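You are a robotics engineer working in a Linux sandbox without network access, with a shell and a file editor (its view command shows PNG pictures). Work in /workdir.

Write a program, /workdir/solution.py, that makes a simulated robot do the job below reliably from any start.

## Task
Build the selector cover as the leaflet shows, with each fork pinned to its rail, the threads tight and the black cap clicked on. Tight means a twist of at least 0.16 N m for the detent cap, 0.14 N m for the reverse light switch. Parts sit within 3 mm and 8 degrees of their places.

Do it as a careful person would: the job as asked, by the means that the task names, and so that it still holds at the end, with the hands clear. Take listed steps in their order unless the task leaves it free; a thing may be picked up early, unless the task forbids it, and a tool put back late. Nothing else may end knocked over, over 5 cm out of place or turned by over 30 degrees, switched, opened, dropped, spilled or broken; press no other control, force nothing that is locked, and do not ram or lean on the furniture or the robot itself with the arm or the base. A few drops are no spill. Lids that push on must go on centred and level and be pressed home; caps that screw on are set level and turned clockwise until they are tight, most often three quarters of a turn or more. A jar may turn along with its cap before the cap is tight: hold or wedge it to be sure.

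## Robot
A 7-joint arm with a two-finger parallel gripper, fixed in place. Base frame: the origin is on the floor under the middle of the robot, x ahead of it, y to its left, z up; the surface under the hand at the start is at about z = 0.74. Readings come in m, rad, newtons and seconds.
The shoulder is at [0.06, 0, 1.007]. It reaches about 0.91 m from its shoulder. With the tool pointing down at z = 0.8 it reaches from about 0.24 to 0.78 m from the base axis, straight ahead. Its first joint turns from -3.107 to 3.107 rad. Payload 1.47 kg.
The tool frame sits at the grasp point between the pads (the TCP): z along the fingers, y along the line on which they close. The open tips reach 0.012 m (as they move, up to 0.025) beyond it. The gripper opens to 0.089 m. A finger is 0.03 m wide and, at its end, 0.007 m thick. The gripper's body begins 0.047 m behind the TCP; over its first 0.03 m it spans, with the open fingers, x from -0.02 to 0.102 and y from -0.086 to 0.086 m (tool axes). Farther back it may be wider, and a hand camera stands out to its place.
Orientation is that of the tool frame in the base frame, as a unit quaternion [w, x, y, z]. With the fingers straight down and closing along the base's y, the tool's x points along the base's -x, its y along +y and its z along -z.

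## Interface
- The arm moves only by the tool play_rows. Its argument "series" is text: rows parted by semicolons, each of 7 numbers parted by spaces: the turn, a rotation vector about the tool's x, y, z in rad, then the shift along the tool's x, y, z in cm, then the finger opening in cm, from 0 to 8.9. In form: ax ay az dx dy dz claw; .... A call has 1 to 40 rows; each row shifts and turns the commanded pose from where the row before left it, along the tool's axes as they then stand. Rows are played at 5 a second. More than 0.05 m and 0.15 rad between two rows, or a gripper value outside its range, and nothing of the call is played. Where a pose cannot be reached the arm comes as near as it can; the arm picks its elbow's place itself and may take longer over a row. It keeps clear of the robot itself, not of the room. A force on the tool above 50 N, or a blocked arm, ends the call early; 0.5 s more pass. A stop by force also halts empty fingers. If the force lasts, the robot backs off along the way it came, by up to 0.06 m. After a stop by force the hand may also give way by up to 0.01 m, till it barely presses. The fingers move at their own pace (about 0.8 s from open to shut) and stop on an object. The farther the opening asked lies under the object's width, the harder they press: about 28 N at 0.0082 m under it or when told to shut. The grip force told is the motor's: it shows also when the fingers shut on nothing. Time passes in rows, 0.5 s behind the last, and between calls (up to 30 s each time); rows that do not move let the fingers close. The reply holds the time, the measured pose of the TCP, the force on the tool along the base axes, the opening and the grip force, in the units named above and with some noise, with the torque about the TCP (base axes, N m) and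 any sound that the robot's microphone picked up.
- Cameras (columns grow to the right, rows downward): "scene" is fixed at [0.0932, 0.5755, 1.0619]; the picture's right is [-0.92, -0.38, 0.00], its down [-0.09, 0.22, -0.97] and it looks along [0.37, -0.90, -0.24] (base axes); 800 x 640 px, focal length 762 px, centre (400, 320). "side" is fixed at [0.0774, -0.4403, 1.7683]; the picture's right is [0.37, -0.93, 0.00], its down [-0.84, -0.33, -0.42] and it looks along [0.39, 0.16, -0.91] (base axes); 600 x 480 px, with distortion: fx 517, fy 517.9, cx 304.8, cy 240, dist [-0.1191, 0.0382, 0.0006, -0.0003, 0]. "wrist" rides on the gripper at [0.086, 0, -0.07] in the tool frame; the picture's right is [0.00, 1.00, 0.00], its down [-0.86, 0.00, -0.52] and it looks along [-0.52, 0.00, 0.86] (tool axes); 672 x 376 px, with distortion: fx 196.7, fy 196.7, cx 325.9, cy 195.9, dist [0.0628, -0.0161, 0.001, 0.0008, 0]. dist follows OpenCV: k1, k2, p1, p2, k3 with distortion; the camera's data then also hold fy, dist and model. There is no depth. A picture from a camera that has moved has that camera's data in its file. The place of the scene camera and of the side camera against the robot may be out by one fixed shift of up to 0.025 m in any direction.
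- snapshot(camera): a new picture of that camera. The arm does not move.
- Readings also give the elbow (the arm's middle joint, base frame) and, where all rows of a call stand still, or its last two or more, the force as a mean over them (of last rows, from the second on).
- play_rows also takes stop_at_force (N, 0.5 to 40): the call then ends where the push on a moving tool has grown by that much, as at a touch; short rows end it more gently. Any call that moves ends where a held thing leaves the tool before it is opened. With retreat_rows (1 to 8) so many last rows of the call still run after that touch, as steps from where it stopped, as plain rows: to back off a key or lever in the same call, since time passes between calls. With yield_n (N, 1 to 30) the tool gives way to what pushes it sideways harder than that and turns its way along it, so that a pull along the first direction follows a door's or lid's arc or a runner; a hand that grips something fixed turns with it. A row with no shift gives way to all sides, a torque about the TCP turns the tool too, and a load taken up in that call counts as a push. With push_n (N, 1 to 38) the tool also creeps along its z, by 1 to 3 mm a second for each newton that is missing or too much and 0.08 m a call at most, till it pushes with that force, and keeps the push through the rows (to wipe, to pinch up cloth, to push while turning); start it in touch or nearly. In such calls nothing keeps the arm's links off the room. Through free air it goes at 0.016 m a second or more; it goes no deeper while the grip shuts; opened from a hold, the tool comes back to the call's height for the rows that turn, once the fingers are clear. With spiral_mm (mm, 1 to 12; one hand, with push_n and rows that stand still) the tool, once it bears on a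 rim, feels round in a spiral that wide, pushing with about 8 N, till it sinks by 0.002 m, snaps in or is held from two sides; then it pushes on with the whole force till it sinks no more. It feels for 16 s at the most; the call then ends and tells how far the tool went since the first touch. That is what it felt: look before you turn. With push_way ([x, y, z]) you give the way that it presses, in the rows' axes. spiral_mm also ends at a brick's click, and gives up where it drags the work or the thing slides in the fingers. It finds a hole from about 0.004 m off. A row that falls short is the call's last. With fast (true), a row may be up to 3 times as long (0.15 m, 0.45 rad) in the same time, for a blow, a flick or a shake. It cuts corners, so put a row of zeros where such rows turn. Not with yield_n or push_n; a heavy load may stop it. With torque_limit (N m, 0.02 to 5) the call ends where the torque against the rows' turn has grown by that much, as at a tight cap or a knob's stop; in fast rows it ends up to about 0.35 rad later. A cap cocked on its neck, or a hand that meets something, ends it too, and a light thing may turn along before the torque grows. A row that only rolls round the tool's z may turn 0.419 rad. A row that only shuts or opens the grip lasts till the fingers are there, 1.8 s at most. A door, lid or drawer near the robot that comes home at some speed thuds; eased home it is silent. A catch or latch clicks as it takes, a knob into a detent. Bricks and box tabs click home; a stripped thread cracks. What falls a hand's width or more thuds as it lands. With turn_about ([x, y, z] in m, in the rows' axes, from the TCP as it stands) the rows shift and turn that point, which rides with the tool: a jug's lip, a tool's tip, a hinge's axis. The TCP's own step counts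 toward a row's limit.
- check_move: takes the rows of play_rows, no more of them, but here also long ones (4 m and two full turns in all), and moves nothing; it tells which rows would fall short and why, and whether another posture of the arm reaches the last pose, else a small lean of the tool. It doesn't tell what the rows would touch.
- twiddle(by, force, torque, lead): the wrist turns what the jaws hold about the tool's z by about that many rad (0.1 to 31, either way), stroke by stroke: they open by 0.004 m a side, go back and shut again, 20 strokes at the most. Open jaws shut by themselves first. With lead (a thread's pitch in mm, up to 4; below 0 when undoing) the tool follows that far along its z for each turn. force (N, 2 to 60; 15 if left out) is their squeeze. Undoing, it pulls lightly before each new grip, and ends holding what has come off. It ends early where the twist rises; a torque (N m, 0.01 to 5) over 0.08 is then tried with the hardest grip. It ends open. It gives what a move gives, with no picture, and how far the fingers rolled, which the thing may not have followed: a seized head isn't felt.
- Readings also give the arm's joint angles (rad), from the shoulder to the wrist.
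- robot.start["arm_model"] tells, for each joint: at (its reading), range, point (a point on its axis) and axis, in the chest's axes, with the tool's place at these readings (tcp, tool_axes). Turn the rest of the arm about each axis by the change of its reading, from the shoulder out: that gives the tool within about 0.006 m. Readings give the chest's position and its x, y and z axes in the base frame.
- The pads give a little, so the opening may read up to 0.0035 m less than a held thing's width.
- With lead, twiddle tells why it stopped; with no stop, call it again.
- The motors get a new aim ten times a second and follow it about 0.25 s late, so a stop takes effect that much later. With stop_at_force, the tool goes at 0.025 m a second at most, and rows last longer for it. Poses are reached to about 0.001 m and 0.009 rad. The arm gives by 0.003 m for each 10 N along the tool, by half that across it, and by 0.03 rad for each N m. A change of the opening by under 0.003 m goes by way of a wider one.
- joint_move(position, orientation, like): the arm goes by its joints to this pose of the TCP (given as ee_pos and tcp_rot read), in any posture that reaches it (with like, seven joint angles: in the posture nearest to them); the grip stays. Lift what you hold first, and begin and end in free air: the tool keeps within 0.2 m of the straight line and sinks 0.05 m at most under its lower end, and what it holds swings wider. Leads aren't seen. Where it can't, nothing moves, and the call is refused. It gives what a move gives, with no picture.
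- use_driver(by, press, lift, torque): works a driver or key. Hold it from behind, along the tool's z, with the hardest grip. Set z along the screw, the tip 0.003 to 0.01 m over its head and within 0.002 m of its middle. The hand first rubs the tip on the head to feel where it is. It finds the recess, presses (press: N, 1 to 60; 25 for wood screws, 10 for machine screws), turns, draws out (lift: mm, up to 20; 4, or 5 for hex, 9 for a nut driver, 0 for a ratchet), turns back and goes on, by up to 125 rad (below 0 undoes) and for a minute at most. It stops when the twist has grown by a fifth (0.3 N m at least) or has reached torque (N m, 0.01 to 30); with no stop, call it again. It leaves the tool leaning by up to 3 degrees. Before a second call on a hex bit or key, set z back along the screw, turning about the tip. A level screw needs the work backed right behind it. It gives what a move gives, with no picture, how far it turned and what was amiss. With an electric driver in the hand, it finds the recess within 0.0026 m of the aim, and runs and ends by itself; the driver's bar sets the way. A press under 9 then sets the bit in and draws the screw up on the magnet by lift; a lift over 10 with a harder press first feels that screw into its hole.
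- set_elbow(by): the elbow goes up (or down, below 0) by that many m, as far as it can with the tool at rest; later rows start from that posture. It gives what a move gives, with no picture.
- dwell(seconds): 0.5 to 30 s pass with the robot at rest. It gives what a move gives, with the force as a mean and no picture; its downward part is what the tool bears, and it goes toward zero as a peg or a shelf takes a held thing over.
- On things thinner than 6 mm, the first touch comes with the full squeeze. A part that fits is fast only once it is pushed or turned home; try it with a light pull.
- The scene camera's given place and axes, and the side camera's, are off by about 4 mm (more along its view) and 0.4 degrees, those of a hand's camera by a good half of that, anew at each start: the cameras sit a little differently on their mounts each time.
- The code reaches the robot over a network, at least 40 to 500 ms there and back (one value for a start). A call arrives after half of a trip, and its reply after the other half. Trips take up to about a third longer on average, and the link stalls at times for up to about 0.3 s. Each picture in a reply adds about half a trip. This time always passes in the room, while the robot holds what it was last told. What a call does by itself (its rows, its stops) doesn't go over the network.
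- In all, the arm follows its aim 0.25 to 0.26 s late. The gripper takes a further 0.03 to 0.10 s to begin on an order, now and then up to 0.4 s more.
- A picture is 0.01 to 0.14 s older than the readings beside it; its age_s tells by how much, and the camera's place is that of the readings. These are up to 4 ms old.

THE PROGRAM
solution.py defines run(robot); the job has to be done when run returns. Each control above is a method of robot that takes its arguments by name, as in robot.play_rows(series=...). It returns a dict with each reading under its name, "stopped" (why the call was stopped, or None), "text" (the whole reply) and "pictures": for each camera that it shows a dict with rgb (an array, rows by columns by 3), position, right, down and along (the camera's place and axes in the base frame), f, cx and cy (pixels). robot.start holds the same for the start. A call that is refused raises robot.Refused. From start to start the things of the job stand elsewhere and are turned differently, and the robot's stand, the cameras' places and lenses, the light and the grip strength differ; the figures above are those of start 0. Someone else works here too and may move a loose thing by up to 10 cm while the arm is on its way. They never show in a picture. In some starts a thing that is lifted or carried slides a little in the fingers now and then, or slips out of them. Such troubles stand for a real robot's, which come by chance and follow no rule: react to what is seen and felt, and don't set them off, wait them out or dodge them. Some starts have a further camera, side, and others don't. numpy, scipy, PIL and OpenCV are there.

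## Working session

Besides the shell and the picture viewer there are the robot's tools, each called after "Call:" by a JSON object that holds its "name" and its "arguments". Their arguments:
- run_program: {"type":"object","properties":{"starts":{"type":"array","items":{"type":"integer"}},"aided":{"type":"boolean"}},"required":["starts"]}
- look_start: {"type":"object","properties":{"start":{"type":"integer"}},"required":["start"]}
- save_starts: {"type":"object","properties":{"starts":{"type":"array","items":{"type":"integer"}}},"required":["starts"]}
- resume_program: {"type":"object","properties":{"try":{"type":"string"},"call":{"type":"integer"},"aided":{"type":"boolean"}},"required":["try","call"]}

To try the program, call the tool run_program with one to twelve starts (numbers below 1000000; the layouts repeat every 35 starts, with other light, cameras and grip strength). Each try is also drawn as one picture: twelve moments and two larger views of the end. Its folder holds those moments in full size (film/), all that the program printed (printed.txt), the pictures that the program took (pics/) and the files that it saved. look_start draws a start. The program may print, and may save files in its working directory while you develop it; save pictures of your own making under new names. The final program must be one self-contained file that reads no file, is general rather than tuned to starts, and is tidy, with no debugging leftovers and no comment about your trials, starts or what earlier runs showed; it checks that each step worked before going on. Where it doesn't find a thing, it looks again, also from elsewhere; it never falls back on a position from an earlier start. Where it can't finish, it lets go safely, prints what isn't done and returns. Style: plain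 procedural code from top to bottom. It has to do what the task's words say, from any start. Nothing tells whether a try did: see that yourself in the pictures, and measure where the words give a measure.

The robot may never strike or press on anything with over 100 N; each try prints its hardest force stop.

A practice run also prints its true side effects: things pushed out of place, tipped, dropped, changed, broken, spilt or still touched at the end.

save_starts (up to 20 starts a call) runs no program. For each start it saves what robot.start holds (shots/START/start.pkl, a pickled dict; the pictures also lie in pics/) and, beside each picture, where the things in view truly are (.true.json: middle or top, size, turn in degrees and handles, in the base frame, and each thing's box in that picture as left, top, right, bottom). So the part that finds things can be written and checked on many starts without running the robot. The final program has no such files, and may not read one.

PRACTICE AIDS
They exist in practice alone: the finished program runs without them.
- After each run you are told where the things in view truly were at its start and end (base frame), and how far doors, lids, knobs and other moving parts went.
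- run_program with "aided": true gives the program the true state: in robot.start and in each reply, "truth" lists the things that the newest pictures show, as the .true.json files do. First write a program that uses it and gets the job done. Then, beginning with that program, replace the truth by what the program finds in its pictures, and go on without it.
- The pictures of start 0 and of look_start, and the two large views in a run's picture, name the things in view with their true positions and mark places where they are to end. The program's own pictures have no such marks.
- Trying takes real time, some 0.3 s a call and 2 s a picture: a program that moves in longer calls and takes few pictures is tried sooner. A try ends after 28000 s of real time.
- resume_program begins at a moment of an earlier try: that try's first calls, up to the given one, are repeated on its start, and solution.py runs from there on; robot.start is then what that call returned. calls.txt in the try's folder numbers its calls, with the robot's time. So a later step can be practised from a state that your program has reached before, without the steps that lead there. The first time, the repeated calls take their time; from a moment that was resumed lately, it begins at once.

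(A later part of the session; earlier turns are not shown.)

```bash
cd /workdir && wc -l src/*.py && ls dev
```

```text
    85 src/a_maths.py
   112 src/b_solids.py
   117 src/c_shapes.py
   151 src/d_fitting.py
   432 src/e_finding.py
   148 src/f_arm.py
    87 src/g_moving.py
   222 src/h_looking.py
   203 src/i_planning.py
   243 src/j_handling.py
   367 src/k_building.py
  2167 total
arm0.py
b.sh
boards.py
boards2.py
both.sh
build.sh
cam.py
chk.py
chk33.py
col.py
col2.py
ed.py
env.py
env2.py
env3.py
env4.py
ex1.py
ex2.py
ex3.py
ex4.py
fitcover.py
fitparts.py
h1.py
h2.py
h3.py
held_ds.py
hv.py
leaf.py
lg.sh
lib0.py
lib1.py
m1.py
mech0.py
mkcells.py
mkinit.py
mkmounts.py
odd.py
p.py
parts.py
refine.py
s1.py
sh.py
sim.py
sims.sh
sum.sh
t1.py
t2.py
t3.py
t4.py
t5.py
t6.py
t7.py
t8.py
t9.py
v1.py
v2.py
v3.py
v4.py
vw.py
w.py
x1.py
z.py
```

```bash
cd /workdir && cat src/k_building.py
```

```text
# ---------------------------------------------------------------- the rails

RAIL_OUT, RAIL_IN = -0.134, -0.073


def make_room(cell):
    """Pushes the empty cover on by its rear posts, as far as the leaflet or the clutter would be in the rails' way."""
    heads, lengths = np.array([(x, -0.087 + RAIL_OUT, 0.031) for x in (-0.044, -0.024, 0.024, 0.044)]), np.arange(0, 0.1, 0.002)
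    for _ in range(3):
        chart, way = chart_of(cell, cell.parts), cell.cover.pose[:3, 1]
        length = lengths[np.argmax(rise(chart_of(cell, []).near, shifted(cell.cover.pose, np.outer(lengths, way)), heads) < 0)]
        if not length:
            return
        cell.claw = 0.06
        tools = cell.cover.pose @ pose((0, 0.016, 0.037 + tip_reach(cell.claw)), turn(np.outer((90, 270), DEG * Z)) @ DOWN)
        T = tools[arm_room(cell, chart, tools).argmax()]
        travel(cell, chart, T)
        reach(cell, T)
        feel(cell, (length + 0.015) * way, 38, 0.002)
        move_cover(cell, shifted(cell.cover.pose, ((cell.tool[:3, 3] - T[:3, 3]) @ way - 0.005) * way))
        move(cell, line(cell.aim, shifted(cell.aim, -0.008 * way)))
        withdraw(cell)
        refind_cover(cell)


def clear_corridor(cell, seat):
    """Sets aside the loose parts that stand in the way of a rail."""
    point = apply(seat, -0.09 * Y)
    refresh(cell, close_views(cell, point * [1, 1, 0] + (TABLE + 0.015) * Z, 3, 0.18), point, 0.13)
    for _ in range(8):
        for part in [part for part in cell.parts if not part.placed]:
            x, y, z = apply(inverse(seat) @ part.pose, part.shape.edges[:, 0]).T
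            if np.any((z > -0.014) & (y > -0.17) & (y < 0) & (abs(x) < np.where(y > -0.13, 0.03, 0.016))):
                break
        else:
            return
        part = closely_seen(cell, part.name, middle_of(part))
        if part:
            dislodge(cell, part)


def slide_in(cell, step, plan):
    """Feeds the held rail through the front post and its fork, as far as the fingers have room."""
    local, chart = inverse(cell.cover.pose) @ plan.goal, chart_of(cell, cell.parts)
    home = aloft(cell, chart, cell.cover.pose @ shifted(local, -RAIL_OUT * Y) @ inverse(cell.held.in_hand))
    line_up(cell, shifted(local, (RAIL_IN * (arm_room(cell, chart, home[None])[0] < 0) - RAIL_OUT) * Y))
    T, way = cell.cover.pose @ local @ inverse(cell.held.in_hand), cell.cover.pose[:3, 1]
    travel(cell, chart, T)
    reach(cell, T)
    lengths = np.arange(RAIL_IN - RAIL_OUT, 0.09, 0.001)
    clear = rise(chart.near, shifted(T, np.outer(lengths, way)), np.vstack(hand_points(round((plan.width + PLAY) / MM)))) < 0
    length = lengths[max(np.argmin(np.append(clear, False)) - 1, 0)]
    for offset in search_offsets(Z, cell.cover.pose[:3, 0]):
        gone = (cell.tool[:3, 3] - T[:3, 3]) @ way
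        move(cell, line(cell.aim, shifted(cell.aim, offset)))
        if not feel(cell, (length - gone) * way, 7, 0.0015):
            return let_go(cell)
        gone = (cell.tool[:3, 3] - T[:3, 3]) @ way
        move(cell, line(cell.aim, shifted(T, (gone - 0.004) * way)))
    if gone > 0.05:
        return let_go(cell)
    move(cell, line(cell.aim, T, 0.004))
    raise Setback('the rail does not go through its fork')


def roll_of(part, seat):
    """How far a rail is rolled from having its pin hole upright."""
    hole = seat[:3, :3].T @ part.pose[:3, 2]
    return wrap(2 * np.arctan2(hole[0], hole[2])) / 2


def home_rail(cell, step, part, seat):
    """Turns a rail that sticks in the cover till its pin hole stands upright, then pushes it home."""
    roll, out = roll_of(part, seat), -(inverse(seat) @ part.pose)[1, 3]
    square = seat @ pose(-out * Y)
    if abs(roll) > 18 * DEG:
        for most in (45, 30, 15):
            poses = [square @ pose(0 * Y, turn(angle * Y)) for angle in (roll, roll - np.clip(roll, -most * DEG, most * DEG))]
            shaft = station(cell, part, poses, grips=cell.grips['rail'][:2])
            plan = transfer(shaft, shaft)
            if np.isfinite(plan.cost):
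                break
        else:
            raise Setback('there is no room to turn the rail')
        part.pose = poses[0]
        take(cell, part, plan.hold, plan.width)
        part.pose = poses[1]
        move(cell, spaced(lambda f: turned(cell.aim, f * turn_of(poses[1][:3, :3] @ poses[0][:3, :3].T), seat[:3, 3]), 0.01, 0.08))
    elif abs(roll) > 4 * DEG and not hasattr(part, 'squared'):
        head = station(cell, part, [square], grips=cell.grips['rail'][-1:])
        plan = transfer(head, head)
        if np.isinf(plan.cost):
            raise Setback('there is no room to square the rail')
        part.pose = square
        take(cell, part, plan.hold, plan.width)
        part.squared = True
    elif out > 0.0012:
        out = poke(cell, part, apply(part.pose, -0.0248 * Y) - 0.004 * Z, seat[:3, 1], out, 7)
        part.pose = seat @ pose(-out * Y, turn(roll * Y))
        return False
    else:
        return True
    set_claw(cell, plan.width + PLAY)
    withdraw(cell)
    return False


# ---------------------------------------------------------------- the threads

PITCH = 0.0015


def stroke_of(cell, part, low):
    """The best clockwise stroke for which there is room, down to the pose `low`: its grip, its first hold and its angle.

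    A stroke is a whole number of facets long, unless the part is snug already.
    """
    poses, picks, options = [part.pose, low], np.ix_([0, 1, 23, 2, 22], range(4)), []
    charts = charts_with(cell, part, poses)
    for rank, grip in enumerate(cell.grips[part.name][:2]):
        costs, holds, _ = turn_costs(cell, charts, poses, Record(**vars(grip) | dict(holds=grip.holds[picks])), 24)
        costs, step = costs + 2 * grip.costs[picks], 24 // grip.turns
        for first, lean, depth in np.argwhere(np.isfinite(costs[::step])) * [step, 1, 1]:
            run = costs[(first - np.arange(24)) % 24, lean, depth]
            length = min(np.argmin(np.append(np.isfinite(run), False)) - 1, 21)
            length = length // step * step or length * (part.twist > 0.05)
            if length:
                cost = run[:length + 1].mean() + 20 / length + 3 * (lean > 0) + 30 * rank
                options.append((cost, grip, holds[first, lean, depth], length * 15 * DEG))
    if not options:
        raise Setback(f'there is no room to turn the {part.name}')
    return min(options, key=lambda option: option[0])[1:]


def twist(cell, axis, angle, sink, row, **options):
    """Turns the tool clockwise about an upright axis, sinking as it goes; returns the angle reached and any stop."""
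    before, start = cell.reply['joint angles'][6], cell.tool
    stop = play(cell, spaced(lambda f: shifted(turned(cell.aim, -f * angle * Z, axis), -f * sink * Z), 0.02, row), **options)
    reached, rolled = -turn_of(cell.tool[:3, :3] @ start[:3, :3].T)[2], cell.reply['joint angles'][6] - before
    return reached + 2 * np.pi * round((rolled - reached) / (2 * np.pi)), stop


def torque_about(cell, axis):
    reply = cell.robot.dwell(seconds=0.5)
    return reply['wrist_torque'][2] + np.cross(cell.tool[:3, 3] - axis, reply['force'])[2]


def tighten(cell, axis, angle, enough, width):
    """Turns on in small steps till the twist is enough or the stroke ends, then opens; returns the highest twist held."""
    torques, highest = [0, 0], 0
    while len(torques) * 0.035 < angle and highest < enough:
        move(cell, [turned(cell.aim, -0.035 * Z, axis)])
        torques.append(torque_about(cell, axis))
        highest = max(highest, np.mean(torques[-3:]))
    set_claw(cell, width + PLAY)
    return highest - np.mean([torque_about(cell, axis) for _ in range(6)])


def screw_down(cell, step, part, seat):
    """Runs a threaded part down stroke by stroke, then tightens it and measures the twist."""
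    high, axis = (inverse(seat) @ part.pose)[2, 3], seat[:3, 3]
    if part.twist > step.twist + 0.015 and high < 0.002:
        return True
    low = pose(axis, turn(bearing(part.pose[:3, 0]) * Z))
    part.pose = shifted(low, high * Z)
    grip, hold, angle = stroke_of(cell, part, low)
    take(cell, part, hold, grip.width)
    facet, used = 2 * np.pi / grip.turns, 0
    for _ in range(int(30 / angle) + 2):
        sink = np.clip(high, 0, PITCH * (angle - used) / (2 * np.pi))
        reached, stop = twist(cell, axis, angle - used, sink + 0.0003, 0.14, torque_limit=0.09)
        high -= sink * reached / (angle - used)
        part.pose = shifted(turned(low, -(used + reached) * Z, axis), high * Z)
        back = facet * np.floor((used + reached) / facet + 0.15)
        used += reached - back
        set_claw(cell, grip.width + PLAY)
        twist(cell, axis, -back, 0, 0.42, fast=True)
        settle(cell, shifted(turned(low, -used * Z, axis), high * Z) @ hold)
        shut_on(cell, part, grip.width)
        if stop or used > angle - 0.1:
            break
    start = cell.tool
    part.twist = tighten(cell, axis, min(angle - used, 1.6), step.twist + 0.07, grip.width)
    part.pose = turned(part.pose, turn_of(cell.tool[:3, :3] @ start[:3, :3].T) * Z, axis)
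    withdraw(cell)
    return False


# ---------------------------------------------------------------- the other seats

def press_home(cell, step, part, seat):
    """Presses a part down that has not sunk to its seat, or that has yet to click."""
    high = (inverse(seat) @ part.pose)[2, 3]
    if high < 0.0013 and (part.name != 'breather' or cell.clicks):
        return True
    if not step.press:
        part.placed = False
        raise Setback(f'the {part.name} does not lie in its seat')
    poke(cell, part, apply(seat, (high + part.shape.corners[:, 2].max()) * Z), -Z, high, step.press)
    return False


# ---------------------------------------------------------------- the job

def step_of(name, place, depth, **details):
    """A step: the part, its seat in the cover's frame, and how deep it goes in (mm).

    `slack` is how far short of the seat the fingers may let go, `leeway` how far short it may stop, and
    `thread` how far it stands over its seat before it is screwed down.
    """
    axes = turn(np.pi / 2 * Y) if name == 'interlock' else np.eye(3)
    usual = dict(slack=0, leeway=0.0015, thread=0, press=0, enter=lower_in, finish=press_home)
    return Record(name=name, seat=pose(np.array(place) * MM, axes), depth=depth * MM, **usual | details)


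def leaflet_steps():
    sides = (-34, 34)
    return [step_of('big fork', (-34, -11, 27.6), 4, leeway=0.0022), step_of('small fork', (34, -11, 27.6), 4, leeway=0.0022),
            *[step_of('rail', (x, -62, 40), 0, enter=slide_in, finish=home_rail) for x in sides],
            *[step_of('pin', (x, -21, 29.4), 23, slack=0.012, leeway=0.004, press=12) for x in sides],
            step_of('interlock', (-27, -53, 39.7), 20, leeway=0.003),
            *[step_of('plunger', (x, 50, 44.5), 18, slack=0.008, leeway=0.004, press=5) for x in sides],
            *[step_of('spring', (x, 50, 72.3), 11, slack=0.005, leeway=0.003, press=3) for x in sides],
            *[step_of('cap', (x, 50, 54), 30, leeway=0.004, thread=0.005, twist=0.16, finish=screw_down) for x in sides],
            step_of('switch', (-90, -38, 20), 6, leeway=0.0025, thread=0.004, twist=0.14, finish=screw_down),
            step_of('breather', (90, -38, 26.7), 9, leeway=0.004, press=22)]


def goals_of(cell, step, part):
    """The stations at which a step's part can be handed over to the cover."""
    seat = cell.cover.pose @ shifted(step.seat, step.thread * Z)
    if step.name == 'rail':
        return [station(cell, part, [seat @ pose(RAIL_OUT * Y), seat @ pose(RAIL_IN * Y)])]
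    ends = [seat] + [seat @ turned(pose(), np.pi * X, part.shape.middle)] * (step.name in ('spring', 'interlock'))
    return [station(cell, part, [T], step.slack) for T in ends]


def bring(cell, step):
    """Moves a step's part into the cover and returns it, or to a spare place on its way there."""
    if step.name == 'rail':
        clear_corridor(cell, cell.cover.pose @ step.seat)
    elif not any(part.placed for part in cell.parts):
        make_room(cell)
    part = locate(cell, step.name)
    goals = goals_of(cell, step, part)
    if all(np.isinf(goal.costs).all() for goal in goals):
        raise Setback(f'there is no room to put the {step.name} in')
    plan = next_move(cell, part, goals)
    if np.isinf(plan.cost):
        return dislodge(cell, part)
    pick_up(cell, part, plan)
    if not any(plan.end is goal for goal in goals):
        return set_down(cell, plan)
    step.enter(cell, step, plan)
    part.placed = True
    if (inverse(cell.cover.pose @ step.seat) @ part.pose)[2, 2] < 0:
        part.pose = part.pose @ turned(pose(), np.pi * (Y if step.name == 'rail' else X), part.shape.middle)
    return part


def stances_in(step, part, seat, wide):
    """Poses in which a part that was put in may stand; `wide` adds the unlikely ones."""
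    if step.name == 'rail':
        return [part.pose @ pose(y * MM * Y, turn(roll * Y)) for y in range(-48 if wide else -4, 9, 4) for roll in (0, np.pi / 2)]
    highs = np.arange(0, (step.depth if wide else part.pose[2, 3] - seat[2, 3]) + 0.004, 0.0025)
    poses = [pose(seat[:3, 3] + high * Z, part.pose[:3, :3]) for high in highs]
    leans = [lean * DEG * heading(way * DEG) for lean in (12, 28) for way in np.arange(0, 360, 60)] * wide
    return poses + [turned(T, lean, T[:3, 3]) for T in poses[::2] for lean in leans]


def inspect(cell, step, part):
    """Finds how a part that was put in stands in the cover; a setback if it is not in line with its seat."""
    others, axis = cell.large + [other for other in cell.parts if other is not part], 1 if step.name == 'rail' else 2
    for wide in (False, True):
        views = close_views(cell, part.pose[:3, 3] if step.name == 'rail' else middle_of(part), 2 + 2 * wide)
        track_cover(cell, views)
        seat = cell.cover.pose @ step.seat
        guesses = [thing_at(cell, part.name, T) for T in [part.pose] + stances_in(step, part, seat, wide)]
        supports = [fit(cell, views, guess, spread(1.5, 3), others, reaches=(3, 2, 1.5, 1.5)) for guess in guesses]
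        found = guesses[np.argmax(supports)].pose
        off = inverse(seat) @ found
        aside = np.delete(apply(off, part.shape.middle) - part.shape.middle, axis)
        seen = max(supports) * min(paint_match(cell, views, part.shape, found[None], np.zeros((1, 3))).item(), 0.45) ** 0.5 > 0.27
        if seen and np.linalg.norm(aside) < 0.0025 and off[axis, axis] > np.cos(7 * DEG):
            part.pose = found
            return seat
    part.pose, part.placed = found, False
    if not seen:
        forget(cell, part)
        refresh(cell, views, seat[:3, 3], 0.1)
    raise Setback(f'the {part.name} is not in line with its seat')


def presumed_in(cell, step, spot):
    """The step's part as it would stand in its seat, if it was lost right over that; it has yet to be seen there."""
    part = thing_at(cell, step.name, cell.cover.pose @ shifted(step.seat, step.thread * Z))
    if step.name == 'rail':
        part.pose = part.pose @ pose(RAIL_IN * Y)
    if spot is None or np.linalg.norm((spot - part.pose[:3, 3])[:2]) > 0.06:
        return None
    part.placed = True
    cell.parts.append(part)
    return part


def carry_out(cell, step):
    """Works at one step of the leaflet till it is seen to be done."""
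    part, cell.shunned = None, []
    for _ in range(45):
        try:
            if cell.upset:
                part = presumed_in(cell, step, recover(cell)) or part
            cell.upset = False
            if not (part and part.placed):
                part = bring(cell, step)
            if part and step.finish(cell, step, part, inspect(cell, step, part)):
                return
        except Setback as setback:
            print(f'{step.name}: {setback}')
            cell.upset = True
            if len(cell.shunned) > 12:
                break
    raise Setback(f'the {step.name} could not be fitted')


def get_bearings(cell):
    for phase in (0, 0.27, -0.27):
        try:
            return find_fixtures(cell, phase)
        except Setback as setback:
            print(f'Looking again: {setback}')
    raise Setback('the cover and the things around it could not be found')


def stand_clear(cell):
    """Sets down what is still in the hand, and lifts the hand."""
    for _ in range(4):
        try:
            if cell.held or cell.upset:
                recover(cell)
            break
        except Setback as setback:
            print(f'Letting go: {setback}')
    play(cell, line(cell.aim, shifted(cell.aim, 0.05 * Z)))


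def connect(robot):
    cell = Record(robot=robot, model=robot.start['arm_model'], shapes=all_shapes(), mount=np.eye(4), clarity=1, claw=WIDE, in_step=True,
                  held=None, clicks=0, upset=False, shunned=[], parts=[], leads=[], boards=[], large=[], clutter=np.uint16(0))
    cell.grips = {name: [grip_of(cell.shapes[name], *grip) for grip in GRIPS[name.split()[-1]]] for name in COUNTS}
    note(cell, robot.start, tool_of(robot.start))
    return cell


def run(robot):
    cell, steps = connect(robot), leaflet_steps()
    try:
        get_bearings(cell)
        survey(cell)
        while steps:
            carry_out(cell, steps[0])
            steps.pop(0)
    except Setback as setback:
        print(f'Stopped: {setback}. Not done: {", ".join(step.name for step in steps)}.')
    stand_clear(cell)
```

```bash
cd /workdir && cat src/j_handling.py
```

```text
# ---------------------------------------------------------------- handling parts

def reach(cell, T):
    if not descend(cell, T):
        raise Setback('the hand met something on its way down')


def descend(cell, T):
    """Lowers the tool straight down to a pose and sets it there exactly; returns False where it touches on the way."""
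    over = shifted(T, max(0, cell.aim[2, 3] - T[2, 3]) * Z)
    if max(gap_between(cell.aim, over)) > 0.002:
        move(cell, line(cell.aim, over))
    if play(cell, line(cell.aim, T, 0.004), stop_at_force=3):
        return gap_between(cell.tool, T)[0] < 0.003
    settle(cell, T)
    return True


def withdraw(cell):
    """Lifts the hand clear; at the end of the arm's reach it draws the hand in as well."""
    for _ in range(5):
        if not play(cell, line(cell.aim, aloft(cell, chart_of(cell, cell.parts), cell.aim), 0.012)):
            return
        move(cell, [shifted(cell.aim, 0.015 * unit(SHOULDER - cell.aim[:3, 3]))])
    raise Setback('the hand cannot be lifted clear')


def holds(cell, width):
    return cell.reply['gripper_force'] > 4 and -0.0062 < cell.reply['grip_width'] - width < 0.003


def shut_on(cell, part, width, squeeze=0.0085):
    set_claw(cell, width - squeeze)
    if not holds(cell, width):
        raise Setback(f'the fingers did not close on the {part.name}')


def take(cell, part, hold, width):
    """Grips a part with the tool at `hold` in the part's frame; the first time, only if a last look still shows it there."""
    cell.claw, part.misses = width + PLAY, part.misses + 1
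    travel(cell, chart_of(cell, cell.parts), part.pose @ hold)
    seen = thing_at(cell, part.name, part.pose)
    others = cell.large + [other for other in cell.parts if other is not part]
    if part.misses == 1 and 0 < fit(cell, [look(cell)], seen, spread(0.5, 1), others, reaches=(2, 1.5)) < 0.3:
        raise Setback(f'the {part.name} is no longer where it was')
    reach(cell, part.pose @ hold)
    shut_on(cell, part, width)
    part.misses = 0


def pick_up(cell, part, plan):
    """Takes a part up; the jaws centre it, but leave it as it lies between the pads."""
    take(cell, part, plan.hold, plan.width)
    miss = inverse(cell.tool) @ part.pose @ plan.hold
    part.in_hand = pose(miss[:3, 3] * [1, 0, 1], turn(turn_of(miss[:3, :3]) * Y)) @ inverse(plan.hold)
    part.width, cell.held = plan.width, part
    forget(cell, part)
    withdraw(cell)


def hanging(cell, views, slide=0, swing=0):
    """Fits the held part in the tool's frame, from where a slide (mm) and a swing (degrees) between the pads would leave it."""
    part, sag, moved = cell.held, axes_from(Y, -cell.tool[2, :3]), bool(slide or swing)
    errors = [(0.5 + 2 * moved) * MM, (0.5 + 0.3 * moved) * MM, 0.15 * MM, 0.3 * DEG, 0.3 * DEG, (0.7 + 4 * moved) * DEG]
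    frame = np.kron(np.eye(2), sag)
    swung = turned(part.in_hand, swing * DEG * Y, (tip_reach(part.width) - 0.005) * Z)
    guess = thing_at(cell, part.name, shifted(swung, slide * MM * sag[:, 0]))
    support = fit(cell, [Record(**vars(view) | {'stated': CAMERA}) for view in views], guess,
                  frame @ np.diag(np.square(errors)) @ frame.T, reaches=(3, 2, 1.5, 1.5))
    guess.evidence = (support - 0.45) * guess.outline / len(views) if support else -np.inf
    return guess


def measure_held(cell):
    """Looks at the held part against two backgrounds; returns the views. A part that has swung far is a setback."""
    part, chart = cell.held, chart_of(cell, cell.parts)
    views = [look(cell)]
    move(cell, line(cell.aim, aloft(cell, chart, cell.aim @ pose(np.array([12, 12, 0]) * MM))))
    views.append(look(cell))
    if not holds(cell, part.width):
        raise Setback(f'the {part.name} is no longer between the fingers')
    steady = hanging(cell, views)
    guesses = [hanging(cell, views, slide) for slide in (2.5, 5, 8)]
    guesses += [hanging(cell, views, 1, side * swing) for swing in (7, 15, 25, 37, 50, 70) for side in (-1, 1)]
    best = max(guesses, key=lambda guess: guess.evidence)
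    before, part.in_hand = part.in_hand, (best if best.evidence > steady.evidence + 35 else steady).pose
    part.pose = cell.tool @ part.in_hand
    if gap_between(before, part.in_hand)[1] > 10 * DEG:
        raise Setback(f'the {part.name} has swung between the fingers')
    return views


def line_up(cell, local):
    """Carries the held part over a pose in the cover's frame and looks at both; returns the tool pose that puts it there."""
    travel(cell, chart_of(cell, cell.parts), cell.cover.pose @ local @ inverse(cell.held.in_hand))
    track_cover(cell, measure_held(cell))
    return cell.cover.pose @ local @ inverse(cell.held.in_hand)


def wiggle(cell, way, force):
    """Presses lightly along a way, feeling around in a widening spiral; returns whether the tool sank."""
    start, angles = cell.tool[:3, 3], np.sqrt(np.arange(61) * 11.0)
    spiral = 0.08 * MM * angles[:, None] * heading(angles) @ axes_from(way, cell.tool[:3, 1]).T
    for first in range(0, 60, 4):
        play(cell, [shifted(cell.aim, by - spiral[first]) for by in spiral[first + 1:first + 5]],
             push_n=force, push_way=(way @ cell.aim[:3, :3]).tolist())
        if (cell.tool[:3, 3] - start) @ way > 0.002:
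            return True
    return False


def sink(cell, T, depth, lift, leeway):
    """Lowers the held part into a hole, feeling around where it is held up; returns whether it got to `lift` over the pose."""
    reach(cell, shifted(T, (depth + 0.004) * Z))
    for _ in range(3):
        feel(cell, (T[2, 3] + (lift if lift > 0.0005 else -0.002) - cell.tool[2, 3]) * Z, 3.5, 0.001)
        if cell.tool[2, 3] - T[2, 3] < lift + leeway:
            return True
        if not wiggle(cell, -Z, 3):
            break
    return False


def let_go(cell):
    part, cell.held = cell.held, None
    part.pose = cell.tool @ part.in_hand
    cell.parts.append(part)
    set_claw(cell, part.width + PLAY)
    withdraw(cell)


def feel(cell, by, force, step=0.0012):
    """Creeps along a shift till the tool is pushed back; returns whether it was."""
    return bool(play(cell, line(cell.aim, shifted(cell.aim, by), step), stop_at_force=force))


def work_in(cell, way, force):
    """Presses along a way, feeling around where the part is held up, till it sinks no more."""
    play(cell, [cell.aim] * 3, push_n=force, spiral_mm=2, push_way=(way @ cell.aim[:3, :3]).tolist())


def set_down(cell, plan):
    """Puts the held part on a spare place, and lets go where it is felt to bear."""
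    part = cell.held
    travel(cell, chart_of(cell, cell.parts), plan.goal @ inverse(part.in_hand))
    measure_held(cell)
    T = plan.goal @ inverse(part.in_hand)
    if plan.end and in_socket(part, plan.goal):
        if not sink(cell, T, 0.016, plan.lift, 0.004):
            raise Setback(f'the {part.name} does not go into its socket')
    elif descend(cell, shifted(T, (plan.lift + 0.006) * Z)):
        feel(cell, -0.009 * Z, 2.5)
    let_go(cell)


def put_aside(cell):
    """Sets the held part down in a way that it can rest, if its grasp allows that, else just as it hangs."""
    part, hold = cell.held, inverse(cell.held.in_hand)
    grip = Record(**vars(cell.grips[part.name][0]) | dict(holds=hold[None, None], costs=np.zeros(1), width=part.width, closing=hold[:3, 1]))
    grip.closing = unit(np.cross(grip.axis, np.cross(grip.closing, grip.axis)))
    here, spares = Record(costs=np.zeros(1), holds=hold[None], widths=[part.width]), spare_poses(cell, part)
    plans = [transfer(here, station(cell, part, [T], 0.005, [grip])) for T in spares]
    spot = clear_spots(cell, part)[0][0]
    tool = pose(spot + 0.027 * Z, turn(bearing(spot - SHOULDER) * Z) @ DOWN)
    hangs = shifted(tool @ part.in_hand, max(0, spot[2] - apply(tool @ part.in_hand, part.shape.corners)[:, 2].min()) * Z)
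    set_down(cell, min(plans + [Record(cost=12, goal=hangs, lift=0, end=None)], key=lambda plan: plan.cost))


def dislodge(cell, part):
    """Moves a loose part to a spare place, or where it cannot be gripped, shoves it a little way."""
    plan = way_out(cell, part)
    if plan:
        pick_up(cell, part, plan)
        return set_down(cell, plan)
    cell.claw, part.misses = 0.0, part.misses + 1
    T, by = shove_of(cell, part)
    travel(cell, chart_of(cell, cell.parts), T)
    reach(cell, T)
    feel(cell, by, 6, 0.003)
    part.pose = shifted(part.pose, 0.05 * unit(by))
    move(cell, line(cell.aim, shifted(cell.aim, -0.004 * unit(by))))
    withdraw(cell)


def search_offsets(first, second):
    """Sideways shifts at which to try a fit again."""
    return [radius * MM * (np.cos(angle) * first + np.sin(angle) * second) for radius, angle in
            [(0, 0), (0, 0)] + [(0.9, k * np.pi / 2) for k in (0, 2, 1, 3)] + [(1.7, k * np.pi / 2 + 0.8) for k in (0, 2, 1, 3)]]


def lower_in(cell, step, plan):
    local = inverse(cell.cover.pose) @ plan.goal
    for _ in range(3):
        if sink(cell, line_up(cell, local), step.depth, plan.lift, step.leeway):
            return let_go(cell)
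    raise Setback(f'the {step.name} does not go into its seat')


def poke(cell, part, spot, way, distance, force):
    """Pushes a part at a spot with the shut fingers for a distance; returns how much of that is left."""
    level = abs(way[2]) < 0.5
    spins = (90, 270) if level else np.arange(0, 360, 15)
    axes = np.array([cell.cover.pose[:3, :3] @ turn(spin * DEG * Z) @ turn(tilt * DEG * Y) @ DOWN for spin in spins for tilt in (0, -8, 8, -16, 16)])
    tips = (hand_points(0)[0] - tip_reach(0) * Z) @ axes.transpose(0, 2, 1)
    leads = np.where(np.linalg.norm(np.cross(tips, way), axis=2) < (0.013 if level else 0.007), tips @ way, -1).max(1)
    tools = pose(spot - np.outer(leads, way) - tip_reach(0) * axes[..., 2], axes)[:, None]
    others = chart_of(cell, [other for other in cell.parts if other is not part])
    costs = sum(pose_costs(cell, others, shifted(tools, along * way), 0)[0] for along in (-0.005, distance))
    if not np.isfinite(costs).any():
        raise Setback(f'there is no room to push the {part.name}')
    T, cell.claw = tools[costs.argmin(), 0], 0.0
    travel(cell, chart_of(cell, cell.parts), shifted(T, -0.005 * way))
    reach(cell, shifted(T, -0.005 * way))
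    feel(cell, (distance + 0.009 + 0.0004 * force) * way, force, 0.002)
    for _ in range(2):
        if (cell.tool[:3, 3] - T[:3, 3]) @ way < distance - 0.003:
            work_in(cell, way, min(force, 8))
    left = distance - (cell.tool[:3, 3] - T[:3, 3]) @ way
    move(cell, line(cell.aim, shifted(cell.aim, -0.004 * way)))
    withdraw(cell)
    return max(left, 0)


def recover(cell):
    """After a setback: frees the hand and lifts it clear. Returns the spot under which a part was lost and not found again."""
    lost = cell.held if cell.held and not holds(cell, cell.held.width) else None
    if lost:
        cell.held = None
    else:
        cell.shunned.append(cell.target)
    if not cell.held:
        set_claw(cell, max(cell.claw, cell.reply['grip_width'] + PLAY))
    below = cell.tool[:3, 3] * [1, 1, 0] + (TABLE + 0.02) * Z
    withdraw(cell)
    if cell.cover.lost:
        refind_cover(cell)
    if cell.held:
        put_aside(cell)
    if lost:
        refresh(cell, close_views(cell, below, 4, 0.19), below, 0.14)
    return below if lost and lost.name in missing(cell) else None
```

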